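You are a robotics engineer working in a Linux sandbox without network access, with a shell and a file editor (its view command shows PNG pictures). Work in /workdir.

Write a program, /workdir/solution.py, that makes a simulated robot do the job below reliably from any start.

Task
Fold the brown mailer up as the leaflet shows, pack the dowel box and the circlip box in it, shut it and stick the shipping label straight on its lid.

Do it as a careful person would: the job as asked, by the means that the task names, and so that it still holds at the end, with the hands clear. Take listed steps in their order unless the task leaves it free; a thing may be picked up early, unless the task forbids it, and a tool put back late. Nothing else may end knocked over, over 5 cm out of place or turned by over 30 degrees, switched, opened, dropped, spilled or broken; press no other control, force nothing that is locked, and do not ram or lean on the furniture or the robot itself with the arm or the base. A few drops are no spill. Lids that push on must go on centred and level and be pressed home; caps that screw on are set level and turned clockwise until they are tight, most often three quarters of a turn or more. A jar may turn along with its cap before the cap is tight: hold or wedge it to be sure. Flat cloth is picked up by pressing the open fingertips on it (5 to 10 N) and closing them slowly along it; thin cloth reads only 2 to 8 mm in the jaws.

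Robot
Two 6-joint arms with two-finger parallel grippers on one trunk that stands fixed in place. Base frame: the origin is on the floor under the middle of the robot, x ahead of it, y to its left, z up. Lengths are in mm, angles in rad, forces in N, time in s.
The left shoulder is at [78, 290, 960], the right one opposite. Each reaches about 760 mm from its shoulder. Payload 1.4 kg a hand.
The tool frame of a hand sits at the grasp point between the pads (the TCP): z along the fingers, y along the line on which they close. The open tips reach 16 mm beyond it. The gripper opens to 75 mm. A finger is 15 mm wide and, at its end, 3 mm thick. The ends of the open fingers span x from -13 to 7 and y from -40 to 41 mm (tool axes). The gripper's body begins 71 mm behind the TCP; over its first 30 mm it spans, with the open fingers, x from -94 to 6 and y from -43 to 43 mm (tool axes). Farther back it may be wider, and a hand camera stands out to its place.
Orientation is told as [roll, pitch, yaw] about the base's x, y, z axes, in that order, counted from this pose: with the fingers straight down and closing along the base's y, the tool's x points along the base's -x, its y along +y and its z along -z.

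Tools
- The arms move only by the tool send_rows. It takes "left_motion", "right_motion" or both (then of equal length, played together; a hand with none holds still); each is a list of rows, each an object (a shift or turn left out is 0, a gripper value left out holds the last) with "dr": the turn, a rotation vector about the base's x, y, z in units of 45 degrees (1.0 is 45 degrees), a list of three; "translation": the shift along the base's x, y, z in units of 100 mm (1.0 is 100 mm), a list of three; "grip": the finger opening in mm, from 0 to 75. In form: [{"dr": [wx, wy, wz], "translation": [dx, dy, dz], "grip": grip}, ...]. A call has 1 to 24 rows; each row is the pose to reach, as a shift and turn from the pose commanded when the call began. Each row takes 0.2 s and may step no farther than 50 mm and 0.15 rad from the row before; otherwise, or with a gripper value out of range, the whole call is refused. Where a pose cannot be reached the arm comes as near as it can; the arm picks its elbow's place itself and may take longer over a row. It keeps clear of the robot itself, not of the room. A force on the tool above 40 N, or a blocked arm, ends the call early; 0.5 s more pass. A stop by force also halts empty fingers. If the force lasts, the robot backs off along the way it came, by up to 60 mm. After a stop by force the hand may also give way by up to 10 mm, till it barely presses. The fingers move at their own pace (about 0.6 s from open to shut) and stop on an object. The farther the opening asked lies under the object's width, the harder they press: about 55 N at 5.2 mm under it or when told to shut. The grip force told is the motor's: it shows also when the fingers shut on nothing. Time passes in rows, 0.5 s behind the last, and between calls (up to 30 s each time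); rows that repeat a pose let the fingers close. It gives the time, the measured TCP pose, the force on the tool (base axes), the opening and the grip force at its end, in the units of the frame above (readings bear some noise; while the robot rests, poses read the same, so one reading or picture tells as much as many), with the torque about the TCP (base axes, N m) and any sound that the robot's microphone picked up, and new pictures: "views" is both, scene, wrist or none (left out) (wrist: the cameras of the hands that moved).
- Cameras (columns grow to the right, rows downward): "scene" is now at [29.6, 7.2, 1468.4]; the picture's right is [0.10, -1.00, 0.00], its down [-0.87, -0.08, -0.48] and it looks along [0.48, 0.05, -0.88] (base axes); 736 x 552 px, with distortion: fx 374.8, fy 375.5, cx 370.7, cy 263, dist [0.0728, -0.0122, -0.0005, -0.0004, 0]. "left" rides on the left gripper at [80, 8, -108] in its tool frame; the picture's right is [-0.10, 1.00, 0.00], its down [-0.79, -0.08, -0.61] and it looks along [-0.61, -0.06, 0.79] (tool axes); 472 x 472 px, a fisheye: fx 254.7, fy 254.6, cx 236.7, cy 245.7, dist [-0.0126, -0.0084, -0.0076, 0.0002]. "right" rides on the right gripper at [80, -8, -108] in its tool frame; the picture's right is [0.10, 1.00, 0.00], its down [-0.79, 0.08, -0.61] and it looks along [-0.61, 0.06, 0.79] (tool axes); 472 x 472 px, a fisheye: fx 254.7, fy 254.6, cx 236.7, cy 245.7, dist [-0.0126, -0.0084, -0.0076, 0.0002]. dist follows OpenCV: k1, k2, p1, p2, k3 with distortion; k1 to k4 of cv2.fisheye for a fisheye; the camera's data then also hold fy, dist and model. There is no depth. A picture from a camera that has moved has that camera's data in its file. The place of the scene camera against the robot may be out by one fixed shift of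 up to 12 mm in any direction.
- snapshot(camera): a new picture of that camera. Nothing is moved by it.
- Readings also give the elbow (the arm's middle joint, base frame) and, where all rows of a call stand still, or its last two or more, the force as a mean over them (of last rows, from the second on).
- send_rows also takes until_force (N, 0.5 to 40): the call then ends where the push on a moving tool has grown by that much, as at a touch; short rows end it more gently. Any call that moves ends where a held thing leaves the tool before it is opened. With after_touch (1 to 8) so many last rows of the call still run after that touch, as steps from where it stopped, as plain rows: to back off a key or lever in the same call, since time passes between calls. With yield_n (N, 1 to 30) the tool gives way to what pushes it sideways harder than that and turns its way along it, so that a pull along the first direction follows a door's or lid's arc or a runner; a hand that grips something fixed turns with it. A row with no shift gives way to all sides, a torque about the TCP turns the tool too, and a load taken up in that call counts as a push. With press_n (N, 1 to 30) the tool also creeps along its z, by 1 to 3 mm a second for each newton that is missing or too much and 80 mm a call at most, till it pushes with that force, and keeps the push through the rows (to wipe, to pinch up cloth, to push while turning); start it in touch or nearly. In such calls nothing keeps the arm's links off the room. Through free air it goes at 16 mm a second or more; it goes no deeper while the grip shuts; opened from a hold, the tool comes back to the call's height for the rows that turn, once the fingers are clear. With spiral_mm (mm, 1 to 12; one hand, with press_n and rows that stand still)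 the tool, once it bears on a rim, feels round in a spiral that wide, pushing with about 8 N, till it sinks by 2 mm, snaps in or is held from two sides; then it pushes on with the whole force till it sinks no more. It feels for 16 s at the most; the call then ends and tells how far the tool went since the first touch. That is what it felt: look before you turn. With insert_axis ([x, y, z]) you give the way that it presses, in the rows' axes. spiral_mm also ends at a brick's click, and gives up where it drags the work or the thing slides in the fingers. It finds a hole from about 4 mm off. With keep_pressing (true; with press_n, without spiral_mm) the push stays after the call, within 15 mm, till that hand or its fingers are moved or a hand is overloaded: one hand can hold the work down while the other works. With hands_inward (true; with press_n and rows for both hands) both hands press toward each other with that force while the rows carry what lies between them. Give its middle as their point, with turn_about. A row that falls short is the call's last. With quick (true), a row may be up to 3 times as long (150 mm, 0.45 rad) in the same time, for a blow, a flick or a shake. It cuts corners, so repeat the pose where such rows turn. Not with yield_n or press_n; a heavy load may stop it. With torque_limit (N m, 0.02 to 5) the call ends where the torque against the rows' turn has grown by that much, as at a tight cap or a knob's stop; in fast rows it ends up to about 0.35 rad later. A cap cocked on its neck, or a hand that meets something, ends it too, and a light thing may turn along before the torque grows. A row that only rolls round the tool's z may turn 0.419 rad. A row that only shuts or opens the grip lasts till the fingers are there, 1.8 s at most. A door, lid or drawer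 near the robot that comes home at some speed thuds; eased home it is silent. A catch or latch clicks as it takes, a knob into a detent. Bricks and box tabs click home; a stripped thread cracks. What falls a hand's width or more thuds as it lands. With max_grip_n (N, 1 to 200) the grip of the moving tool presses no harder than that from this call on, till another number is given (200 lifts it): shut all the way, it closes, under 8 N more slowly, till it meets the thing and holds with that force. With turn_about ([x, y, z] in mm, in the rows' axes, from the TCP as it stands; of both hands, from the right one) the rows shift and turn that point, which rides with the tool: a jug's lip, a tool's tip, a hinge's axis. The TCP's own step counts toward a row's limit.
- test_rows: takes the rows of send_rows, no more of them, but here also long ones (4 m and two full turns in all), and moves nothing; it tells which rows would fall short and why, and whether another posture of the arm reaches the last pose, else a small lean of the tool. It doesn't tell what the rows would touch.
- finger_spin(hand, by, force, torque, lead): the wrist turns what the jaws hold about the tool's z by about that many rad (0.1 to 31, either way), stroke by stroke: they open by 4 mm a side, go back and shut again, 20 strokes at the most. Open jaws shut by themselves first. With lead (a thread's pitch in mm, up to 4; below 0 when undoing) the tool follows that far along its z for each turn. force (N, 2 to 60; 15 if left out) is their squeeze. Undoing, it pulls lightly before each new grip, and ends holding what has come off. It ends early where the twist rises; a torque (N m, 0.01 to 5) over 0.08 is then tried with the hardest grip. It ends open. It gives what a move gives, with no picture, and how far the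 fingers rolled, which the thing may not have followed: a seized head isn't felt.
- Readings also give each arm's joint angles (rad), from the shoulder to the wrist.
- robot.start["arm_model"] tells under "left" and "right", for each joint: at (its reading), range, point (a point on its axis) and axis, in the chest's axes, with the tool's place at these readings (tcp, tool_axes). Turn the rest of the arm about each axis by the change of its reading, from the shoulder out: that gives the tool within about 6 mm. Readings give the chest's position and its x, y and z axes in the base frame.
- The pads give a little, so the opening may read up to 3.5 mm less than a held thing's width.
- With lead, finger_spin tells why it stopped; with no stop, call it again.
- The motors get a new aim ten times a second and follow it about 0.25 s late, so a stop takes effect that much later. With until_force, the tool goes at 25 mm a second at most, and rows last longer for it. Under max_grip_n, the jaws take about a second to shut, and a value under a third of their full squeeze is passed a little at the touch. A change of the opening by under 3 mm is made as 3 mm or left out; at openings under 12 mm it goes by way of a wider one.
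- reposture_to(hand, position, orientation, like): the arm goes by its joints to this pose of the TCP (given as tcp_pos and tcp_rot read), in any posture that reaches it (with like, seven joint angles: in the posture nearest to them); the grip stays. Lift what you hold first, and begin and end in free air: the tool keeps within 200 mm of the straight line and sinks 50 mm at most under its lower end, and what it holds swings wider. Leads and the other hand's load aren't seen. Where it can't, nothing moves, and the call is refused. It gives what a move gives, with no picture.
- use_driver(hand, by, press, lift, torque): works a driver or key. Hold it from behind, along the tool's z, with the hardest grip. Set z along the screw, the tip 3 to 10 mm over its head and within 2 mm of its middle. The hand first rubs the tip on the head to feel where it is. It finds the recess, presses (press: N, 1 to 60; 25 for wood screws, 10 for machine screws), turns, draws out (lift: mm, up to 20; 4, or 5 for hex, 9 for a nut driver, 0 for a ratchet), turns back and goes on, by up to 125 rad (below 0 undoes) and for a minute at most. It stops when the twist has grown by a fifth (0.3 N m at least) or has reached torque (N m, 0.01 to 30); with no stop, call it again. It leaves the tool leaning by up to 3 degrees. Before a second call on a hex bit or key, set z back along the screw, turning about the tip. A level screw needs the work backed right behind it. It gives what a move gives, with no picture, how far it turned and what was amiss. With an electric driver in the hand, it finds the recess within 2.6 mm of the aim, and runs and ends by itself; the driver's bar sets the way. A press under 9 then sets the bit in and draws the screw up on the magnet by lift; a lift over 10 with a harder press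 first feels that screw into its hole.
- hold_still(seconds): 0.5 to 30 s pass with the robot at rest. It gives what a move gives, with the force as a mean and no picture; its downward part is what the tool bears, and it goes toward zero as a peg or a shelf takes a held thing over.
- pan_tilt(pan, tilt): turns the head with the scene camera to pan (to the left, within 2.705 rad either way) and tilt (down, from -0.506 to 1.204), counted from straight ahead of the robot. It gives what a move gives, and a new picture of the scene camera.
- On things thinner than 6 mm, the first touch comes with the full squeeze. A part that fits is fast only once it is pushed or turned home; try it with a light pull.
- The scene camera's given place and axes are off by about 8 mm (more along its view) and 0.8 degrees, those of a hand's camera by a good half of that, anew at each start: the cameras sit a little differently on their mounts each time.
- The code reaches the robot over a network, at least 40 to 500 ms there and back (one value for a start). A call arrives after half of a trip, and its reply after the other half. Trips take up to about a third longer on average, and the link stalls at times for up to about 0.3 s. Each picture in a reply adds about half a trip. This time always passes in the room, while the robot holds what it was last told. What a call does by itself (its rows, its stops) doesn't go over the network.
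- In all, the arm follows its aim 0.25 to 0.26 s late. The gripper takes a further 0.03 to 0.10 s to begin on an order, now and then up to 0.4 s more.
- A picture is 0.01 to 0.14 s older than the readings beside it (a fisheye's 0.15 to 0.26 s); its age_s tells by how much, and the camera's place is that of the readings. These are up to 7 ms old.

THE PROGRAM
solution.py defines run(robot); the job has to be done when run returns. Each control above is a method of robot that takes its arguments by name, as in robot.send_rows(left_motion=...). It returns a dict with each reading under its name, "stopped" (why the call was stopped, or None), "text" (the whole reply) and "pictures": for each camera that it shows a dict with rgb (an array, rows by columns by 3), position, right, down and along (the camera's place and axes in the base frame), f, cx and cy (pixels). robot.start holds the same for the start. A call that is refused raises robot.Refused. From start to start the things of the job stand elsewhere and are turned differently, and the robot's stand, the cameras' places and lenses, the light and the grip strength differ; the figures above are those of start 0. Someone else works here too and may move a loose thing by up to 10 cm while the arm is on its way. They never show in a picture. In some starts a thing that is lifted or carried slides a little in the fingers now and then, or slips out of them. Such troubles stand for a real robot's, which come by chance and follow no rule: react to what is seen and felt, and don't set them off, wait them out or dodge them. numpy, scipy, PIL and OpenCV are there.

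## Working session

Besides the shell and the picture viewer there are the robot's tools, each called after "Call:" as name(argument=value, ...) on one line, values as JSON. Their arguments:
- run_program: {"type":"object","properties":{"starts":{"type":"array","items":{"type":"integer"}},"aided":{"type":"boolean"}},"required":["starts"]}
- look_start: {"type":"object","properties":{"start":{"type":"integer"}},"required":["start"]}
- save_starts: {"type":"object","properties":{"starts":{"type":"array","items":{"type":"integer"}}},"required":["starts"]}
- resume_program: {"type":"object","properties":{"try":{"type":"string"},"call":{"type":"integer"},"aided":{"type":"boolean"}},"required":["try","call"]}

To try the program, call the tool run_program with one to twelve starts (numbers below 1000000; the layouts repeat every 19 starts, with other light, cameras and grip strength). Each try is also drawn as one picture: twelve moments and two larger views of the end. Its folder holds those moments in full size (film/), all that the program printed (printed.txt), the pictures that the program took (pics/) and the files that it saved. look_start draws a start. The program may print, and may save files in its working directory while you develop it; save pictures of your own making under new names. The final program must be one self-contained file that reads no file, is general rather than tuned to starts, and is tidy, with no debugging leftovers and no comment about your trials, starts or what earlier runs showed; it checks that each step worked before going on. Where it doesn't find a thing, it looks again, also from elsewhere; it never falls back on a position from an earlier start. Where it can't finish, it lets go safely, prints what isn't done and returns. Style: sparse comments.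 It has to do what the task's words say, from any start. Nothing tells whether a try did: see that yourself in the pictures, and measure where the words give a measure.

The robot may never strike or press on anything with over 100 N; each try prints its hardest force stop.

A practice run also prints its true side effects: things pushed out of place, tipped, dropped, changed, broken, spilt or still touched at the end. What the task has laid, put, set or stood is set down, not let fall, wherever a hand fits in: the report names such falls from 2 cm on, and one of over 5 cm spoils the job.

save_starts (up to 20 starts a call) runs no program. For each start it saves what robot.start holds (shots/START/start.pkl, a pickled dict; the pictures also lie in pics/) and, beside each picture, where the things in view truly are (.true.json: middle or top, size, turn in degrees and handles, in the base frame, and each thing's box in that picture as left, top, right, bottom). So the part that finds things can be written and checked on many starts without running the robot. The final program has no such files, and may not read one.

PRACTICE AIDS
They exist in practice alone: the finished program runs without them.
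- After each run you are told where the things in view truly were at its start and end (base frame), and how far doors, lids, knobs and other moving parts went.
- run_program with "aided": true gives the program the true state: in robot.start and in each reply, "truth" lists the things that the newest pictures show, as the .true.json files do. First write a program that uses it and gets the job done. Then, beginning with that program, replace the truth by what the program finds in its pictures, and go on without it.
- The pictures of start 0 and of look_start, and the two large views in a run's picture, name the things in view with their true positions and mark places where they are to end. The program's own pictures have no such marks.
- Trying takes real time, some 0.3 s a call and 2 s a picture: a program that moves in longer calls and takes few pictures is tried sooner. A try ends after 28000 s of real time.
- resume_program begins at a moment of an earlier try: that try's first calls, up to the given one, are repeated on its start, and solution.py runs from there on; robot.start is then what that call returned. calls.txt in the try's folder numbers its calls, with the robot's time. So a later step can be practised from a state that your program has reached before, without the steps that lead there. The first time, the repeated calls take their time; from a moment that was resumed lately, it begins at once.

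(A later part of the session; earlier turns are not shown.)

```bash
cd /workdir; cat src/f_motion.py src/g_paths.py
```

```text
# ---------------------------------------------------------------- motion

TIP = vec(7, 0, 16)        # the corner of the shut fingertips on the camera's side
TCP = vec(0, 0, 0)


class Way:
    """Puts the tool's point `at` on `point`, with that opening, exerting that force there.

    The hand gets there in rows of at most `pace` mm.
    """

    def __init__(self, point, turn, at=TIP, grip=None, force=(0, 0, 0), pace=30):
        self.point, self.force, self.grip, self.pace = vec(*point), vec(*force), grip, pace
        self.pose = frame(turn, point) @ shift(*-vec(*at))
        self.moment = np.cross(self.point - self.pose[:3, 3], self.force)

    def but(self, by=(0, 0, 0), **changes):
        at = apply(inverse(self.pose), self.point)
        values = {'grip': self.grip, 'force': self.force, 'pace': self.pace, **changes}
        return Way(self.point + by, self.pose[:3, :3], at, **values)

    def placed(self, T, side=RIGHT):
        """This way in the room, mirrored for the left hand."""
        way, mirror = copy(self), T @ np.diag([side, 1, 1, 1])
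        way.pose = mirror @ self.pose @ np.diag([1, side, 1, 1])
        way.point = apply(mirror, self.point)
        way.force, way.moment = mirror[:3, :3] @ self.force, side * mirror[:3, :3] @ self.moment
        return way

    def against(self, other, share):
        """Also bears a share of the other hand's force, of which the table takes the downward part."""
        way, load = copy(self), share * np.maximum(other.force, (-np.inf, -np.inf, 0))
        way.force = self.force - load
        way.moment = self.moment - np.cross(other.point - self.pose[:3, 3], load)
        return way


def pushing(ways, force):
    """The ways with that force added along their course."""
    course = np.gradient([way.point for way in ways], axis=0)
    return [way.but(force=way.force + force * d / max(np.linalg.norm(d), 0.5)) for way, d in zip(ways, course)]


def passage(arm, start, end, height):
    """Ways from a pose to a way: up to a height, across with the wrist turning as its joints allow, down."""
    a, b = (shift(0, 0, max(height - apply(T, TIP)[2], 0)) @ T for T in (start, end.pose))
    qa, qb = arm.solve(a), arm.solve(b)
    ways = [Way(apply(a, TIP) * (1 - t) + apply(b, TIP) * t, arm.forward(qa * (1 - t) + qb * t)[:3, :3], pace=45)
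            for t in np.linspace(0, 1, int(abs(qb - qa).max() / 0.4) + 2)]
    for way in ways[1:]:
        way.grip = end.grip
    return ways + [end]


class Body:
    """Moves the hands along ways, while a hand that holds the work keeps pressing on it."""

    def __init__(self, robot):
        self.robot, self.reply = robot, robot.start
        self.arms = {side: Arm(side) for side in SIDES}
        self.aims = {side: arm.read_pose(self.reply) for side, arm in self.arms.items()}
        self.holds = {}
        self.adrift = set()
        self.clicks = 0

    def call(self, control, **arguments):
        self.reply = {**self.reply, 'pictures': {}, **getattr(self.robot, control)(**arguments)}
        self.clicks += self.reply['text'].count('click')
        return self.reply

    def reading(self, side, name):
        return np.array(self.reply[f'{self.arms[side].name}_{name}'], float)

    def gap(self, side):
        return float(self.reading(side, 'finger_gap'))

    def pose(self, side):
        return self.arms[side].true_pose(self.arms[side].joints(self.reply))

    def lag(self, side, way):
        """How far the way's point on the tool is from its place."""
        return apply(self.pose(side) @ inverse(way.pose), way.point) - way.point

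    def move(self, paths, wait=0, share=0.7):
        """Plays paths of equal length (side -> ways), then stands still for so many rows."""
        leader = next(iter(paths.values()))
        for side, hold in self.holds.items():
            paths = {side: [hold.against(way, share) for way in leader], **paths}
        goals = [{side: (self.arms[side].command(way.pose, way.force, way.moment), way.grip, way.pace)
                  for side, way in zip(paths, ways)} for ways in zip(*paths.values())]
        goals += goals[-1:] * wait
        slips = 0
        while goals:
            rows = self.rows_to(goals)[:24]
            reply = self.send([row for row, _ in rows])
            stop = reply['stopped']
            if stop and 'left the tool' in reply['text'] and slips < 4:
                slips += 1
                stopped_in = re.search(r'stopped in row (\d+)', reply['text'])
                rows = rows[:int(stopped_in.group(1)) - 1] if stopped_in else []
            elif stop:
                raise Unfinished(f'a hand was stopped: {stop}')
            goals = goals[sum(last for _, last in rows):]

    def rows_to(self, goals):
        """Rows (side -> pose, grip) through the goals, each with whether it ends one."""
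        rows, before = [], {side: (self.aims[side], None, 0) for side in goals[0]}
        for goal in goals:
            steps = [(difference(before[side][0], T), pace) for side, (T, _, pace) in goal.items()]
            count = int(max(max(np.linalg.norm(d[:3]) / pace, np.linalg.norm(d[3:]) / 0.14) for d, pace in steps)) + 1
            for t in np.arange(1, count + 1) / count:
                row = {}
                for side, (T, grip, _) in goal.items():
                    start, opening, _ = before[side]
                    gradual = grip is not None and opening is not None
                    row[side] = blend(start, T, t), opening + (grip - opening) * t if gradual else grip
                rows.append((row, t == 1))
            before = goal
        return rows

    def send(self, rows):
        motions = {}
        for side in rows[0]:
            motion = motions[self.arms[side].name + '_motion'] = []
            for T, grip in (row[side] for row in rows):
                d = difference(self.aims[side], T)
                motion.append({'translation': (d[:3] / 100).tolist(), 'dr': (d[3:] / (np.pi / 4)).tolist(),
                               **({} if grip is None else {'grip': float(np.clip(grip, 0, 75))})})
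        reply = self.call('send_rows', **motions)
        for side, arm in self.arms.items():
            short = re.search(arm.name + r' hand out of reach.*', reply['text'])
            if short:
                self.adrift.add(side)
            if reply['stopped'] or short and str(len(rows)) in re.findall(r'\d+', short.group().split('(')[0]):
                self.aims[side] = arm.read_pose(reply)
            elif side in rows[-1]:
                self.aims[side] = rows[-1][side][0]
        return reply

    def travel(self, ends, height=TABLE + 110):
        """Takes free hands to their ways (side -> way) through the air."""
        paths = {side: passage(self.arms[side], self.pose(side), end, height) for side, end in ends.items()}
        count = max(map(len, paths.values()))
        self.move({side: path[:-1] + path[-2:-1] * (count - len(path)) + path[-1:] for side, path in paths.items()})
        for side in self.adrift & set(ends):
            self.adrift.remove(side)
            T = self.aims[side] = self.arms[side].read_pose(self.reply)
            self.call('reposture_to', hand=self.arms[side].name, position=T[:3, 3].tolist(),
                      orientation=Rotation.from_matrix(T[:3, :3] @ DOWN).as_euler('xyz').tolist())

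    def press(self, side, way):
        """Lands on the way's point and presses down with its force; gives the way that does so."""
        part = way.but(force=0.55 * way.force, pace=12)
        self.move({side: [way.but(-2 * UP, force=TCP, pace=5), part]}, wait=1)
        arm = self.arms[side]
        softness = (arm.jacobian(arm.joints(self.reply))[2] ** 2 / STIFFNESS).sum() / 1000
        excess = self.reading(side, 'force')[2] + part.force[2]
        way = way.but(UP * np.clip(excess * softness, -8, 8), pace=15)
        self.move({side: [way]}, wait=1)
        return way

    def dwell(self, seconds):
        self.call('hold_still', seconds=seconds)


# ---------------------------------------------------------------- paths in the mailer's frame

FRONT_CREASE, BACK_CREASE, SIDE_CREASE = vec(0, -54, 1.5), vec(0, 54, 1.5), vec(88, 0, 1.5)
LID_CREASE = vec(0, 54, 62.5)
OUT = vec(1, 0, 0)
HEIGHT = 63.0


def forth(angle):
    return vec(0, -cosd(angle), sind(angle))


def back(angle):
    return vec(0, cosd(angle), sind(angle))


def aside(angle):
    return vec(cosd(angle), 0, sind(angle))


def hand(yaw, pitch, roll=0):
    """At no turn the fingers point down and close along X, with the camera toward the front."""
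    return rz(90 + yaw) @ ry(pitch) @ rx(roll) @ DOWN


def banked(bank, pitch=-20):
    return ry(bank) @ hand(0, pitch)


def pad(opening, finger=1):
    return TIP + (0, finger * opening / 2, 0)


FACING = planar((0, 0, -90))
PARKED = Way((440, 230, 260), hand(0, 0), TCP, 75, pace=45)
LOOKS = [Way(point, hand(*turn), TCP, 75, pace=45) for point, turn in (
    ((117, 281, 114), (-7, -1, 5)), ((190, 313, 130), (54, -39, 33)), ((156, 413, 148), (92, -5, 12)),
    ((195, 375, 127), (123, -38, -33)), ((149, 345, 143), (87, -5, -35)))]
REST = Way((195, -10, 140), hand(65, -28), pace=45)


class Hook:
    """Lifts the edge of a flat flap by the friction of one pad, then works that pad under it."""

    def __init__(self, crease, direction, reach, yaw, finger, opening, lift, push):
        self.edge = lambda angle: crease + direction(angle) * reach
        corner, out = vec(-13, finger * opening / 2, 13), direction(0)

        def turn(t, twist=0):
            return hand(yaw - finger * (7 - 5 * t - twist), 16 - 34 * t, -finger * (12 + 4 * t))

        start = Way(self.edge(0), turn(0), corner, opening, pace=20)
        self.above = start.but(7 * out + 12 * UP)
        self.land = [start.but(7 * out - UP, pace=5), start.but(7 * out, force=-6.8 * UP, pace=7)]
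        self.pick = [start.but(force=-out * push * part - UP * down)
                     for part, down in ((0.5, 8), (1, 8), (1, 6.8), (1, 3.2))]
        self.pick += [start.but(self.edge(lift * t) - self.edge(0),
                                force=direction(lift * t + 90) * t - direction(lift * t) * push)
                      for t in (0.1, 0.35, 0.65, 1)]
        turns = [turn(t) for t in (0.2, 0.4, 0.6, 0.8, 1)] + [turn(1, 6), turn(1, 11)]
        self.walk = [Way(self.edge(lift), R, corner, opening, self.pick[-1].force, 20) for R in turns]
        self.out = out
        self.ways = [self.above, self.land[-1], self.pick[-1], self.walk[-1]]


# Front and back wall. The floor is tipped up by its front edge, the front wall is
# pinched and the floor let down again, which breaks the front crease.

FRONT_HOOK = Hook(vec(52, 54, 0), forth, 168.5, 90, 1, 30, 6.5, 7)
PRESS_BACK = Way((15, 92, 3), hand(88, -33, 18), grip=0, force=-18 * UP)
CLEAR_OF_BACK = [Way((170, 110, 130), hand(80, -25)), Way((230, 40, 150), hand(70, -25))]
PRESS_FLOOR = Way((62, 32, 3), hand(85, -33, 12), grip=0, force=-20 * UP)


def by_front_wall(angle):
    return Way(FRONT_CREASE + 52 * OUT + 40.5 * forth(angle), hand(90, -38, angle - 90), pace=25)


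NUDGE_FRONT = by_front_wall(94).but((0, 12.5, 0), grip=28, force=(0, 1.2, 0), pace=10)
LEAVE_FRONT = [by_front_wall(90).but(grip=10), by_front_wall(90).but(grip=28), NUDGE_FRONT, NUDGE_FRONT,
               by_front_wall(90), by_front_wall(90).but(45 * UP)]


def tipping(angle):
    t = np.clip((angle - 28) / 42, 0, 1)
    force = 2 * forth(angle + 90) - forth(angle) * np.interp(angle, (10, 25, 50, 80), (6, 4, 3, 0))
    return Way(FRONT_HOOK.edge(angle) - UP * np.clip((angle - 30) * 0.3, 0, 13),
               hand(99 - 9 * t, -18 - 14 * t, 12 * t - 16), (7, 15, 7), force=force, pace=20)


def pinching(point, turn, openings=(30, 15, 3)):
    """Shuts or opens the jaws with the outer pad standing still."""
    return [Way(point, turn, pad(gap), 0 if gap == 3 else gap) for gap in openings]


TIP_FLOOR = [tipping(angle) for angle in (10, 14, 18, 22, 28, 36, 44, 52, 60, 70, 80, 92)]
PINCH_FRONT = pinching(FRONT_HOOK.edge(92) - 22 * UP, hand(90, -32))
LOWER_FLOOR = [Way(BACK_CREASE + 52 * OUT + 108 * forth(angle) + 41 * UP, hand(90, -32), pace=12,
                   force=-UP * np.interp(angle, (0, 30, 70, 90), (3, 3, 5, 2)))
               for angle in (80, 70, 60, 50, 40, 30, 20, 10, 3, 0)]


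def front_push(angle, force, pace):
    return Way(FRONT_CREASE + 52 * OUT + 42 * forth(angle) - 2 * forth(angle + 90),
               hand(90, -30, -np.clip((angle - 90) / 2, 0, 15)), pad(30), force=force, pace=pace)


FRONT_OVER = (pinching((52, -55.5, 44), hand(90, -30), (3, 16, 30))
              + [front_push(a, forth(a + 90) * f, 15) for a, f in ((90, 3), (105, 4.5), (120, 5.5), (135, 6.5))]
              + [front_push(145, (0, 4.5, -9), 8), front_push(152, (0, 4.5, -15), 8), front_push(157, (0, 5, -22), 8)])
FRONT_BACK = [front_push(a, forth(a + 90) * f, 25) for a, f in ((135, 4), (115, 2), (95, 0))]
REGRIP_FRONT = pinching((52, -57, 42), hand(90, -38, -2))


def by_wing(wall, lid, away=0, grip=None, force=(0, 0, 0), pace=12):
    """Pinches the lid beside its wing; both angles count from the table."""
    point = BACK_CREASE + 76 * OUT + 61 * back(wall) + 86 * back(lid)
    point = point + away * (78 * OUT + 18 * back(lid))
    return Way(point, rx(max(lid, 60) - 90) @ hand(90, -50), TCP, grip, force, pace)


REACH_LID = [by_wing(38, 38, 1, 70, pace=40), by_wing(38, 38, 0, 70, pace=40)]
PINCH_LID = [by_wing(52, 52, grip=45), by_wing(60, 60, grip=20), by_wing(60, 60, grip=0)]
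BACK_OVER = [by_wing(wall, lid, force=(0, y, z)) for wall, lid, y, z in (
    (70, 70, -3, -3), (85, 85, -2.5, -5), (97, 97, -1.5, -7),
    (110, 98, -3.5, -13), (125, 96, -1, -16), (138, 94, 1, -16), (149, 92, 2, -20))]
BACK_BACK = ([by_wing(wall, lid, force=-f * UP) for wall, lid, f in ((140, 90, 10), (120, 80, 6), (100, 68, 3))]
             + [by_wing(88, 60, force=-2 * UP)] * 2 + [by_wing(88, 60, grip=20), by_wing(88, 60, grip=60),
                                                       by_wing(88, 60, 1, 60, pace=25)])


def ear_paths(end):
    """Shut fingertips push the front (-1) or back (1) ear in: approach, push, return."""
    def way(x, y, z, twist, pitch, lean, angle=0, force=0, pace=14):
        return Way((x, -end * y, z), hand(90 - end * twist, pitch, -end * lean), (-3, 0, 15), 0,
                   force * vec(-sind(angle), -end * cosd(angle), 0), pace)

    if end < 0:
        near = [(175, -25, 70, 0, -30, 10), (165, -75, 24, 0, -30, 8), (145, -91, 20, 0, -30, 5),
                (124, -89, 18, 0, -30, 3)]
        push = [(124, -55, 16, 0, -30, 0, 20, 1), (122, -35, 14, 0, -30, 0, 50, 1)]
    else:
        near = [(155, -60, 95, 0, -33, 25), (140, -78, 58, 0, -33, 25), (128, -86, 32, 0, -33, 25)]
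        push = [(126, -68, 32, 0, -33, 20, 5, 1), (123, -53, 25, 0, -35, 5, 25, 1), (120, -36, 15, 0, -33, -3, 50, 1)]
    push += [(112, -22, 13, -10, -30, 0, 75, 1), (92, -19, 12, -20, -33, 12, 100, 1),
             (76, -19, 12, -25, -33, 22, 120, 1), (64, -25, 12, -25, -33, 22, 135, 1.5),
             (57, -30, 12, -25, -33, 22, 145, 1.5), (54, -35, 12, -25, -33, 22, 155, 1.5)]
    leave = [(60, -22, 14, -25, -33, 22), (76, -13, 45, -20, -33, 18), (100, -5, 85, -10, -33, 12)]
    return [way(*w, pace=30) for w in near], [way(*w) for w in push], [way(*w, pace=25) for w in leave]


EARS = {'back ear': ear_paths(1), 'front ear': ear_paths(-1)}

# Side walls. The inner wall is hooked, pinched and pulled up, then rolled over the ears by one
# finger, squeezed against the outer wall and slid down till its tabs click.

SIDE_HOOK = Hook(vec(88, 8, 0), aside, 127.5, 0, -1, 36, 8.5, 6)
CURL = [Way((x, -10, z), banked(bank), pad(36, -1), force=(-f, 0, f / 5), pace=10)
        for x, z, bank, f in ((209, 13, 22, 5), (205, 17, 30, 4), (198, 22, 35, 3), (188, 27, 35, 3), (178, 30, 35, 3))]


def by_inner_wall(outer, inner, grip=None, force=0, depth=30, pace=12):
    point = SIDE_CREASE + (0, -10, 0) + 61.5 * aside(outer) + 6.5 * aside((outer + inner) / 2) + depth * aside(inner)
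    return Way(point, banked(90 - inner), TIP, grip, force * aside(outer + 90), pace)


def rolling(x, z, bank, opening, force=(0, 0, 0), y=-10, pitch=-20, pace=14):
    return Way((x, y, z), banked(bank, pitch), pad(opening), opening, force, pace)


def latching(z, grip, bank=-1, force=0, pace=6):
    """Astride the doubled wall; banked inward, one fingertip bears on the foot of the inner wall."""
    return Way((85 - (42 - z) * sind(bank), 20, z), banked(bank, -46), TIP, grip, -force * UP, pace)


PINCH_SIDE = by_inner_wall(8, 55, 0, pace=6)
RAISE_SIDE = [by_inner_wall(a, b, force=3.5) for a, b in ((20, 58), (35, 64), (50, 72), (65, 80), (80, 88), (92, 96))]
LEAVE_SIDE = [by_inner_wall(75, 85), by_inner_wall(58, 72), by_inner_wall(58, 72, 10), by_inner_wall(58, 72, 30),
              by_inner_wall(58, 72, 30, depth=80, pace=20)]
BEHIND_SIDE = [rolling(185, 128, 25, 62, pace=25), rolling(182, 80, 25, 62, pace=25)]
ROLL_OVER = [rolling(x, z, 25, 62, f * aside(angle + 90))
             for x, z, angle, f in ((155, 88, 70, 0.5), (125, 99, 85, 1), (95, 104, 105, 1.5), (66, 98, 130, 2.5))]
ROLL_FLAT = [rolling(50, 84, 20, 60, 3 * aside(245), pace=8), rolling(42, 66, 12, 54, 3 * aside(265), pace=8)]
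ROLL_DOWN = [rolling(x, z, bank, opening, y=y, pitch=pitch, pace=7) for x, z, bank, opening, y, pitch in (
    (40, 52, 6, 51, -5, -24), (46, 40, 0, 47, 2, -30), (56, 33, -5, 39, 10, -38), (66, 26, -5, 29, 20, -46))]
SQUEEZE_SIDE = latching(22, 0)
SEAT_SIDE = [latching(22, 12.5, -8), latching(22, 12.5, -8), latching(12, 12.5, -8, 8, 4)]
OFF_SIDE = [latching(16, 12.5, -3, pace=12), latching(18, 24), latching(30, 24),
            Way((85, 0, 95), banked(0, -35), grip=26, pace=20)]
PRESS_TOP = Way((81.5, -20, 66), hand(35, 3), (-3, 0, 14.5), 0, -18 * UP)


# The lid. Its lean counts from upright, toward the front. A flipped hand has its camera on top.

def on_lid(lean, x, along, inside=0):
    return LID_CREASE + rx(lean) @ (x, -inside, along)


def lid_hand(lean, slant, flip=1):
    return rx(lean) @ hand(90 * flip, -slant * flip)


class LidGrip:
    """A pinch on the lid that presses the mailer down through the back wall."""

    def __init__(self, x, along, slant, flip=1, inside=0):
        self.x, self.along, self.slant, self.flip, self.inside = x, along, slant, flip, inside

    def way(self, lean, out=0, along=0, inside=0, grip=None, turned=None, pace=25):
        point = on_lid(lean, self.x + out, self.along + along, self.inside + inside)
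        return Way(point, lid_hand(lean if turned is None else turned, self.slant, self.flip), grip=grip, pace=pace)

    def hold(self, lean, force):
        pose, foot = self.way(lean).pose, on_lid(lean, 0.6 * self.x, 0)
        return Way(foot, pose[:3, :3], apply(inverse(pose), foot), force=(0, -2, -force), pace=8)

    def leave(self, lean):
        return [self.way(lean, pace=10), self.way(lean, inside=6, grip=20), self.way(lean, inside=14, grip=60),
                self.way(lean, 165 - self.x, 40, 10, 60)]


LID_GRIP = LidGrip(62, 58, 55)
WING_GRIPS = {RIGHT: LidGrip(51, 56, 55, 1, 1.5), LEFT: LidGrip(51, 66, 50, -1, 1.5)}


def reach_for_lid(wall, lid):
    """Ways beside the lid and onto it, for those folds."""
    lean, behind = wall + lid - 90, 61 * (back(wall) - UP)
    return [LID_GRIP.way(lean + 5, out, along, grip=68, turned=max(lean + 20, -25)).but(behind)
            for out, along in ((103, 30), (0, 0))]


def wing_paths(grip):
    """The front finger gets behind a wing and sweeps it round onto the lid."""
    def way(x, inside, opening, angle=0, force=0, pace=10):
        return Way(on_lid(0, x, grip.along, inside), lid_hand(0, grip.slant, grip.flip), pad(opening, grip.flip),
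                   opening, force * vec(-sind(angle), -cosd(angle), 0), pace)

    near = [way(173, 10, 60, pace=30), way(158, -25, 60, pace=30), way(116, -22, 60, pace=30)]
    sweep = [(116, -2, 60, 0, 1), (114, 12, 60, 20, 3), (106, 26, 60, 45, 3.5), (92, 35, 60, 70, 3.5),
             (76, 37, 54, 95, 3), (62, 33, 40, 100, 2.5), (54, 26, 28, 90, 1.5), (51, 16, 18)]
    return near, [way(*w) for w in sweep]


def tucking(along, inside, opening, angle=0, force=0, x=15, pace=10):
    return Way(on_lid(0, x, 104.5 + along, inside), lid_hand(0, 42), pad(opening), opening,
               force * vec(0, -cosd(angle), -sind(angle)), pace)


def steering(lean, turned, reach, slant, force):
    """The open jaws span the crease between lid and tuck flap and keep it folded."""
    flap = lean - 58
    span = reach * cosd(turned - flap) / cosd(lean - turned)
    opening = reach * sind(turned - flap) + span * sind(lean - turned) + 4
    push = rx(lean) @ (0, -1, 0) * np.interp(lean, (0, 60), (2, 3.5)) * force / 5 + back(flap) * force
    return Way(on_lid(lean, 15, 104.5 - span, -1.5), lid_hand(turned, slant), pad(opening, -1), opening, push, 7)


def on_top(lean, turned, opening, force=0, along=80, pace=6):
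    return Way(on_lid(lean, 7.5, along, -1.5), lid_hand(turned, 30), pad(opening, -1), opening, -force * UP, pace)


WINGS = {side: wing_paths(grip) for side, grip in WING_GRIPS.items()}
REACH_TUCK = [tucking(25, -15, 68, x=130, pace=30), tucking(30, -20, 68, x=70, pace=30), tucking(36, -18, 68, pace=30)]
SWEEP_TUCK = [tucking(*w) for w in (
    (40, -4, 68, 0, 1), (41, 6, 68, 5, 7), (39, 15, 68, 20, 8.5), (30, 25, 68, 45, 7.5), (14, 33, 68, 75, 7.5),
    (-2, 36, 68, 92, 7.5), (-17, 35, 68, 95, 7.5), (-20, 33, 50, 95, 7), (-22, 31, 35, 95, 6))]
HALF_SHUT = (10.5, 21, 31.5, 42)
STEER_HALF = [steering(a, 0.3 * a, 36 - 0.06 * a, 42 - 0.15 * a, 5 - 0.05 * a) for a in HALF_SHUT]
LEAVE_HALF = [WING_GRIPS[LEFT].way(42, *w, pace=20) for w in (
    (0, 0, 0), (0, 0, 1.5, 12), (19, 4, 4.5, 20), (74, 19, -1.5, 24), (114, 19, -31.5, 24))]
BACKSTOP = Way((0, 59, 42), lid_hand(-12, 42), grip=0, pace=7)
REACH_BACK = [BACKSTOP.but((120, 26, 48)), BACKSTOP.but((30, 26, 15), pace=30), BACKSTOP.but((0, 20, 0), pace=30)]
STEER_DOWN = [steering(*w, 5) for w in ((44, 14, 33, 35), (52, 21, 32, 33), (58, 26, 30, 32), (65, 32, 29, 30),
                                        (73, 38, 27, 30))]
TUCK_IN = [on_top(76, 30, 44, 3), on_top(82, 18, 50, 4)]
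OFF_LID = [on_top(75, 18, 50, pace=25), on_top(55, 10, 50, pace=25)]
PRESS_LID = Way(on_lid(90, 7.5, 85, -1.5), lid_hand(0, 30), grip=0, force=-12 * UP)

# The boxes and the label.

BOXES = {'dowel box': ((85, 50, 17), 'green', (27, 6, -90)), 'circlip box': ((75, 45, 18), 'blue', (-33, 6, -90))}
BESIDE = vec(190, -15, 100)
LABEL_SIZE, FEEDER_TOP, LABEL_SPOT = (60, 80, 0), 815.0, vec(20, 0, HEIGHT)


def box_grasp(size, pitch=-22):
    """Across a box, in its frame; the camera is toward its X."""
    return Way((7, 0, size[2] - 11), rz(180) @ ry(pitch) @ DOWN, pace=8)


def label_hand(point, heading, slope, grip=None, pace=6):
    """One finger above and one below the label, pointing along it and down by the slope."""
    turn = rz(heading) @ rx(-slope) @ np.array([(-1, 0, 0), (0, 0, 1), (0, 1, 0)], float)
    return Way(point, turn, (-3, 0, 14.5), grip, pace=pace)


def taking_label(heading, slope):
    return [label_hand((0, y, z), heading, slope, grip, pace) for y, z, grip, pace in (
        (-62, 25, 30, 30), (-55, 8, 30, 10), (-27, 0, 30, 10), (-27, 0, 0, 6),
        (-33, 12, 0, 6), (-55, 25, 0, 6), (-80, 60, 0, 10))]


def laying(angle, heading, slope, grasp=(0, -25, 0)):
    """The label's far end stays on the lid while the held end comes down from that angle."""
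    forward = rz(heading) @ (0, 1, 0)
    return label_hand(LABEL_SPOT + grasp + 70 * (forward * (1 - cosd(angle)) + UP * sind(angle)), heading, slope)


def dab(x, y, force=8):
    return Way(LABEL_SPOT + (x, y, 0), hand(90, -30), grip=0, force=-force * UP)
```

```bash
cd /workdir; cat src/h_plan.py; sed -n 1,250p src/i_job.py
```

```text
# ---------------------------------------------------------------- planning

FLOOR_CORNERS = cuboid((-88, 88), (-54, 54), [0])
STANDING = {'front': 86, 'back': 80, 'lid': -30}
DRAG_SPOTS = [vec(x * side, y, CARD) for side in SIDES
              for x, y in ((0, -80), (0, 170), (0, 225), (125, 10), (165, 0), (95, -82), (95, 85), (65, 170))]


def for_hand(side, *paths):
    return [(side, way) for path in paths for way in path]


class Stage:
    """What a stretch of the work asks of the mailer's place: ways, room for the card, table under some points."""

    def __init__(self, ways, folds=(), supported=FLOOR_CORNERS, usual=(380, 0, -90)):
        self.ways, self.supported, self.usual = ways, supported, vec(*usual)
        self.card = apply(inverse(planar((0, 0, 0))), np.vstack(Mailer((0, 0, 0), folds).outlines(1))[::3])

    def placed(self, place):
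        T = planar(place)
        return [(side, way.placed(T, side)) for side, way in self.ways]


def side_folds(side, outer=90, top=80, inner=99):
    return {('outer', side): outer, ('top', side): top, ('inner', side): inner}


def ear_folds(angle, sides=SIDES):
    return {(ear, side): angle for ear in EARS for side in sides}


def front_stage(first):
    ways = (for_hand(first, FRONT_HOOK.ways, TIP_FLOOR[::3], PINCH_FRONT[:1], LOWER_FLOOR[::3], FRONT_OVER[-1:])
            + for_hand(-first, [PRESS_BACK, PRESS_FLOOR], CLEAR_OF_BACK))
    return Stage(ways, supported=[*FLOOR_CORNERS, (52 * first, -119, 0)], usual=(352, -52 * first, 22 * first - 90))


def back_stage(first):
    ways = for_hand(first, [by_front_wall(88)]) + for_hand(-first, REACH_LID, BACK_OVER[::2], BACK_BACK[-1:])
    return Stage(ways, {'front': 86, 'back': 35}, usual=(360, -40 * first, 15 * first - 90))


def ear_stage():
    paths = [path[1::2] for paths in EARS.values() for path in paths] + [[by_front_wall(88)]]
    return Stage(for_hand(RIGHT, *paths) + for_hand(LEFT, *paths), STANDING)


def side_stage(side, first):
    ways = for_hand(side, SIDE_HOOK.ways, CURL[::2], [PINCH_SIDE], RAISE_SIDE[::2], LEAVE_SIDE[-1:], BEHIND_SIDE,
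                    ROLL_OVER[::3], [SEAT_SIDE[-1], PRESS_TOP, by_front_wall(93)])
    ways += for_hand(-side, [*reach_for_lid(74, -30), LID_GRIP.way(-25)] if first else [by_front_wall(93)])
    folds = {**STANDING, **ear_folds(85), **({} if first else side_folds(-side))}
    return Stage(ways, folds, [*FLOOR_CORNERS, (240 * side, 8, 0)])


def closing_stage(heading, slope):
    packing = [box_grasp(size).placed(planar(place, CARD)) for size, _, place in BOXES.values()]
    ways = for_hand(RIGHT, packing, WINGS[RIGHT][0], WINGS[RIGHT][1][2::3], REACH_TUCK, SWEEP_TUCK[::3],
                    STEER_DOWN[::4], [PRESS_LID, dab(0, 25)])
    ways += for_hand(LEFT, reach_for_lid(90, -27), WINGS[LEFT][0], WINGS[LEFT][1][2::3], LEAVE_HALF[::2], REACH_BACK,
                     [BACKSTOP], [laying(angle, heading, slope).placed(np.eye(4), LEFT) for angle in (5, 43)])
    return Stage(ways, {**STANDING, **ear_folds(90), **side_folds(RIGHT), **side_folds(LEFT)}, usual=(388, 10, -96))


class Room:
    """What stands on the table, and the choice of places and ways that keep clear of it."""

    def __init__(self, arms, table, leaflet, label):
        self.arms, (self.front, self.right), self.leaflet = arms, table, leaflet
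        self.feeder = Block((*apply(label.frame, (0, 31, 0))[:2], label.place[2]), (120, 144, FEEDER_TOP - TABLE))

    def solids(self, ways):
        """For each hand: its joints at its ways, and points on the hand and forearm."""
        for side, arm in self.arms.items():
            poses = np.array([way.pose for other, way in ways if other == side])
            if len(poses):
                q = arm.joints_for(poses)
                yield q, np.concatenate(arm.solids(q + arm.error[3:9], 50)[:-1], 1)

    def strain(self, ways, blocks=None):
        """Shortfalls of joint room and of clearance; one is slight."""
        parts = []
        for q, points in self.solids(ways):
            parts += [(12 - joint_room(q)) / 4, (35 - CHEST_PLATE.distance(points).min(1)) / 7]
            parts += [(28 - block.distance(points).min(1)) / 8
                      for block in ([self.leaflet, self.feeder] if blocks is None else blocks)]
        return np.maximum(np.concatenate(parts), 0)

    def inside(self, points):
        return np.minimum(points[..., 0] - self.front, points[..., 1] - self.right)

    def misfit(self, place, stage):
        card = apply(planar(place), stage.card)
        clear = [block.distance(card).min() for block in (self.leaflet, self.feeder)]
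        clear.append(self.inside(apply(planar(place), stage.supported)).min())
        return np.r_[self.strain(stage.placed(place)), np.maximum(22 - vec(*clear), 0) / 4,
                     (place - stage.usual) / (60, 60, 10)]

    def cost(self, place, stage):
        return float((self.misfit(place, stage) ** 2).sum())

    def suits(self, place, goal, stage):
        off = abs(wrapped(goal - place))
        return (off < (7, 7, 2.5)).all() or (off < (25, 25, 7)).all() and (
            self.cost(place, stage) < self.cost(goal, stage) + 3)

    def best_place(self, stage):
        return least_squares(self.misfit, stage.usual, x_scale=(10, 10, 2), args=(stage,), max_nfev=25).x

    def label_grasp(self, label):
        """Heading and slope of the hand that takes the label, the slope to lay it with, and the stage for that."""
        options = []
        for heading in range(-40, 51, 10):
            def taking(slope):
                ways = [way.placed(label.frame) for way in taking_label(heading, slope)]
                return (self.strain(for_hand(LEFT, ways), [self.leaflet]) ** 2).sum() + ((slope - 26) / 5) ** 2

            take = min(range(18, 41, 2), key=taking)
            for lay in (30, 38):
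                stage = closing_stage(heading, lay)
                cost = taking(take) + self.cost(self.best_place(stage), stage) + (heading / 30) ** 2 + lay / 16
                options.append((cost, heading, take, lay, stage))
        return min(options, key=lambda option: option[0])[1:]

    def swept(self, stages, places):
        """Points low over the table that the mailer or a hand will pass."""
        points = []
        for stage, place in zip(stages, places):
            points += [apply(planar(place), stage.card)]
            points += [solid.reshape(-1, 3) for _, solid in self.solids(stage.placed(place))]
        points = np.vstack(points)
        return points[points[:, 2] < TABLE + 45]

    def grasp_cost(self, box, others):
        way = box_grasp(box.size).placed(box.frame)
        strain = self.strain(for_hand(RIGHT, [way, way.but(100 * UP)]), [self.leaflet, self.feeder, *others])
        return float((strain ** 2).sum())

    def turned_for_grasp(self, box, others=()):
        return min((box, box.changed(by=(0, 0, 180))), key=lambda turned: self.grasp_cost(turned, others))

    def pull(self, box):
        """Shut fingers, leaning toward the shoulder, get behind a far box and draw it nearer."""
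        toward = box.frame[:3, 3] - self.arms[RIGHT].base
        heading = np.degrees(np.arctan2(toward[1], toward[0]))
        T = planar((*box.place[:2], heading - 90))
        depth = apply(inverse(T), box.outlines()[0])[:, 1].max()
        way = Way((0, depth + 16, 5), hand(90, 0, -38), (-3, 0, 15), 0, pace=10)
        nearer = np.hypot(*toward[:2]) - 490
        return [way.but(by).placed(T) for by in (35 * UP, TCP, (0, -16 - nearer, 0), (0, -nearer, 35))]

    def parking(self, box, others, swept):
        """A near place for a box out of the way."""
        tree, options = cKDTree(swept[:, :2]), []
        for x, y, yaw in product(range(200, 700, 20), range(-500, -80, 20), (90, 135, 180, 225)):
            spot = box.changed(by=vec(x, y, yaw) - box.place)
            rim = spot.outlines()[0][::4]
            clear = min(tree.query(rim[:, :2])[0].min() - 10, self.inside(rim).min() + 15,
                        *(block.distance(rim).min() for block in (self.leaflet, *others)))
            options.append((max(35 - clear, 0) + np.linalg.norm((spot.place - box.place)[:2]) / 60, spot))
        options.sort(key=lambda option: option[0])
        return min(options[:80], key=lambda option: option[0] + self.grasp_cost(option[1], others))[1]

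    def drag_stroke(self, place, goal):
        """Ways for both hands that press on the blank and slide it toward the goal; they slip by a third."""
        def stroke(side, spot, end):
            middle = apply(planar(place), (0, 60, 0))
            angle, move = wrapped(end - place)[2], apply(planar(end), (0, 60, 0)) - middle
            points = [middle + move * t + rz(angle * t) @ (apply(planar(place), spot) - middle)
                      for t in np.linspace(0, 1.45, 5)]
            turn = rz(-90) @ hand(50 * side, -20)
            return pushing([Way(point, turn, grip=0, force=-6 * UP, pace=14) for point in points], 3)

        far = max(np.linalg.norm(apply(planar(goal), spot) - apply(planar(place), spot)) for spot in DRAG_SPOTS[3::8])
        end = between(place, goal, 1 / np.ceil(far / 65))
        options = []
        for spots in permutations(DRAG_SPOTS[:8] + DRAG_SPOTS[11:], 2):
            paths = {side: stroke(side, spot, end) for side, spot in zip(SIDES, spots)}
            apart = min((b.point - a.point)[1] for a, b in zip(*paths.values()))
            if apart > 150:
                ways = [(side, way) for side in SIDES for way in paths[side][::4]]
                edge = min(self.inside(way.point) for _, way in ways)
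                middle = np.linalg.norm(np.mean(spots, 0)[:2] - (0, 50))
                cost = ((self.strain(ways) ** 2).sum() + max(20 - edge, 0) + (max(220 - apart, 0) / 40) ** 2
                        + (middle / 40) ** 2 + (max(abs(spot[0]) for spot in spots) > 150))
                options.append((cost, paths))
        return min(options, key=lambda option: option[0])[1], end


def between(place, goal, t):
    """A place on the way to the goal, turning about the middle of the blank."""
    yaw = place[2] + wrapped(goal[2] - place[2]) * t
    middle = apply(planar(place), (0, 60, 0)) * (1 - t) + apply(planar(goal), (0, 60, 0)) * t
    return vec(*(middle - rz(yaw) @ (0, 60, 0))[:2], yaw)


# ---------------------------------------------------------------- the job

ONE_LAYER, TWO_LAYERS = (1.0, 3.9), (3.9, 8.0)
HEAD_TILT = 1.08


def expect(condition, trouble):
    if not condition:
        raise Unfinished(trouble)


class Job:
    """The steps of the job. `first` is the hand that begins the folding."""

    def __init__(self, robot):
        self.body = Body(robot)
        self.sight = Sight(list(self.body.arms.values()))
        self.mailer = self.room = self.label = self.first = self.label_grasp = None
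        self.boxes, self.exits = {}, {}

    # ---- moving in the mailer's frame

    def placed(self, side, ways):
        return [way.placed(self.mailer.frame, side) for way in ways]

    def move(self, side, ways, wait=0):
        self.body.move({side: self.placed(side, ways)}, wait)

    def travel(self, side, way, height=110):
        self.body.travel({side: way.placed(self.mailer.frame, side)}, TABLE + height)

    def rest(self, side):
        self.travel(side, REST)

    def pinch(self, side, ways, layers=ONE_LAYER):
        self.move(side, ways, wait=3)
        return layers[0] < self.body.gap(side) < layers[1]

    def press(self, side, way, height=100):
        self.travel(side, way.but(12 * UP, force=TCP), height)
        self.body.holds[side] = self.body.press(side, way.placed(self.mailer.frame, side))
        self.exits[side] = [way.but(force=TCP, pace=20), way.but(28 * UP, force=TCP, pace=20)]

    def hold(self, side, way, leave):
        """The hand, which has pinched the card, takes over the holding."""
        self.body.holds[side], = self.placed(side, [way])
        self.exits[side] = leave
        self.body.move({side: [self.body.holds[side]]}, wait=1)

    def release(self, side):
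        if self.body.holds.pop(side, None):
            self.move(side, self.exits.pop(side))

    def hold_front(self, side, angle):
        self.hold(side, by_front_wall(angle).but(force=-13 * UP, pace=8), LEAVE_FRONT)

    def take_front(self, side, angle):
        for _ in range(3):
            way = by_front_wall(angle)
            self.travel(side, way.but(45 * UP, grip=34))
            self.move(side, [way])
            if self.pinch(side, [way.but(grip=0)]):
                self.hold_front(side, angle)
                return self.hand_over(side)
            self.move(side, [way.but(grip=34), way.but(45 * UP)])
            self.rest(side)
            self.look()
        raise Unfinished('the front wall could not be gripped')

    def take_lid(self, side, lean, force):
        for _ in range(3):
            far, near = reach_for_lid(self.mailer.folds['back'], self.mailer.folds['lid'])
            self.travel(side, far)
            self.move(side, [near])
            if self.pinch(side, [near.but(grip=30), near.but(grip=0)]):
                self.hold(side, LID_GRIP.hold(lean, force), LID_GRIP.leave(lean))
                self.fold({'back': 91, 'lid': lean - 1})
                return self.hand_over(side)
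            self.move(side, [near, far])
            self.look({'back': 10, 'lid': 15})
        raise Unfinished('the lid could not be gripped')

    def hand_over(self, side):
        if -side in self.body.holds:
            self.release(-side)
            self.rest(-side)
        self.look()

    def carry(self, stage, angle):
        """The hand on the front wall slides the mailer to a place that suits the stage."""
        side, = self.body.holds
        goal = self.room.best_place(stage)
        way = by_front_wall(angle).but(force=-1.5 * UP, pace=12)
        for _ in range(2):
            if self.room.suits(self.mailer.place, goal, stage):
                return
            self.rest(-side)
            places = np.linspace(self.mailer.place, self.mailer.place + wrapped(goal - self.mailer.place), 6)
            path = pushing([way.placed(planar(place), side) for place in places], 1.5)
            self.body.move({side: path}, wait=1)
            self.body.holds[side] = path[-1]
            self.mailer = Mailer(goal, self.mailer.folds)
            self.look(reach=20)
            self.hold_front(side, angle)

    # ---- looking

    def view(self, side=None):
        arm = self.body.arms.get(side)
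        return self.sight.view(self.body.call('snapshot', camera=arm.name if arm else 'scene'), arm)

    def fold(self, folds):
        self.mailer = self.mailer.changed(folds)

    def look_which(self, *outcomes):
        """Tells which of these sets of folds the mailer shows."""
        view = self.view()
        outcome = max(outcomes, key=lambda folds: likeness(view, self.mailer.changed(folds)))
        self.fold(outcome)
        self.look(view=view)
        return outcome

    def look(self, doubts=(), reach=10, view=None):
        """Brings the mailer's place, and the folds in doubt, up to date."""
        views = [view or self.view()]
        mailer, share = fit_shape(views, self.mailer, doubts, reach)
        if share < 0.5:
            mailer, _ = search(views[0], self.mailer, range(-30, 31, 3), 130)
            mailer, share = fit_shape(views, mailer, doubts, reach)
        expect(share > 0.3, 'the mailer is not seen as it should be')
        self.mailer = mailer

    def park(self):
        self.body.travel({side: PARKED.placed(FACING, side) for side in SIDES}, TABLE + 200)

    def find(self, name, finder, view):
        """What the finder sees in the view, or else with the hands away and the head turned."""
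        found = finder(view)
        if found is None:
            self.park()
            for pan in (0, -0.35, 0.35):
                self.body.call('pan_tilt', pan=pan, tilt=HEAD_TILT)
                found = finder(self.view())
                if found:
                    break
            self.body.call('pan_tilt', pan=0, tilt=HEAD_TILT)
        expect(found, f'the {name} was not found')
        return found

    def find_box(self, name, view):
        return self.find(name, lambda seen: find_box(seen, *BOXES[name][:2]), view)

    def find_label(self, view):
        return self.find('label', lambda seen: find_label(seen, LABEL_SIZE, FEEDER_TOP), view)

    def calibrate(self, looks, views=()):
        views = list(views)
        for way in looks:
            self.body.travel({side: way.placed(FACING, side) for side in SIDES}, TABLE + 100)
            self.body.dwell(0.5)
            views += [self.view(side) for side in SIDES]
        self.mailer = self.sight.learn(views, self.mailer)

    def survey(self):
        self.park()
        self.body.call('pan_tilt', pan=0, tilt=HEAD_TILT)
        view = self.view()
        self.mailer = self.find('mailer', find_blank, view)
        self.calibrate(LOOKS, [view])
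        expect(min(map(self.sight.count, self.body.arms.values())) >= 2, 'the hands\' cameras did not see the mailer')
        self.label = self.find_label(view)
        self.room = Room(self.body.arms, find_table(view, self.mailer.place), self.find('leaflet', find_leaflet, view),
                         self.label)
        self.boxes = {name: self.find_box(name, view) for name in BOXES}
        self.label_grasp = self.room.label_grasp(self.label)

        def cost(side):
            stages = (front_stage(side), back_stage(side), side_stage(-side, True))
            turn = wrapped(stages[0].usual[2] - self.mailer.place[2])
            return sum(self.room.cost(self.room.best_place(stage), stage) for stage in stages) + abs(turn) / 45

        self.first = min(SIDES, key=cost)

    # ---- the boxes

    def others(self, name):
        return [box for other, box in self.boxes.items() if other != name]

    def pick_box(self, name):
        body, size = self.body, BOXES[name][0]
        grasp = box_grasp(size)
        for _ in range(6):
            box = self.boxes[name] = self.room.turned_for_grasp(self.boxes[name], self.others(name))
            if np.hypot(*(box.place[:2] - body.arms[RIGHT].base[:2])) > 520 and self.room.grasp_cost(box, ()) > 10:
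                above, *ways = self.room.pull(box)
                body.travel({RIGHT: above})
                body.move({RIGHT: ways})
            else:
                body.travel({RIGHT: grasp.but((-12, 0, 75), grip=75, pace=30).placed(box.frame)})
                body.dwell(0.5)
                view = self.view(RIGHT)
                seen, value = search(view, box, range(-10, 11, 5), 20, 2)
                seen, share = fit_shape([view], seen, reach=6)
                if value > 0.5 and share > 0.35:
                    way = grasp.but(grip=size[1] + 22).placed(seen.frame)
                    body.move({RIGHT: [way.but(22 * UP, pace=25), way]}, wait=1)
                    body.move({RIGHT: [way.but(-body.lag(RIGHT, way) * 0.7, grip=0)]}, wait=4)
                    if self.holds_box(name):
                        body.move({RIGHT: [way.but(40 * UP, grip=None, pace=15)]})
                        if self.holds_box(name):
                            return
                    body.move({RIGHT: [way.but(grip=75), way.but(60 * UP, pace=25)]})
            body.travel({RIGHT: PARKED.placed(FACING)})
            self.boxes[name] = self.find_box(name, self.view())
        raise Unfinished(f'the {name} could not be picked up')

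    def holds_box(self, name):
        return abs(self.body.gap(RIGHT) + 1 - BOXES[name][0][1]) < 4

    def put_box(self, name, T, height, opening, via=None):
        """Sets the held box down in that frame; tells whether it was still in the hand."""
        body, size = self.body, BOXES[name][0]
        way = box_grasp(size).placed(T)
        above = way.but(height * UP, pace=25)
        body.travel({RIGHT: above if via is None else above.but(via - above.point)}, above.point[2])
        body.move({RIGHT: [above]}, wait=1)
        if not self.holds_box(name):
            return False
        way = way.but(-body.lag(RIGHT, above) * (0.7, 0.7, 0))
        body.move({RIGHT: [way.but(12 * UP, pace=14), way.but(force=-2 * UP, pace=4)]}, wait=1)
        held = self.holds_box(name)
        body.move({RIGHT: [way.but(grip=size[1] + opening)]}, wait=2)
        body.move({RIGHT: [way.but(20 * UP), way.but(height * UP, pace=20)]})
        return held

    def clear_table(self):
        """Moves the boxes that lie where the mailer or a hand will pass."""
        room, first = self.room, self.first
        stages = [front_stage(first), back_stage(first), ear_stage(), side_stage(-first, True),
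                  side_stage(first, False), self.label_grasp[-1]]
        places = [room.best_place(stage) for stage in stages]
        dragged = [between(self.mailer.place, places[0], t) for t in np.linspace(0.1, 1, 10)]
        swept = room.swept(stages + [Stage([])] * len(dragged), places + dragged)
        for name in sorted(BOXES, key=lambda name: self.boxes[name].place[0]):
            for _ in range(3):
                if self.boxes[name].distance(swept).min() > 22:
                    break
                self.pick_box(name)
                spot = room.parking(self.boxes[name], self.others(name), swept)
                if self.put_box(name, spot.frame, 45, 20):
```

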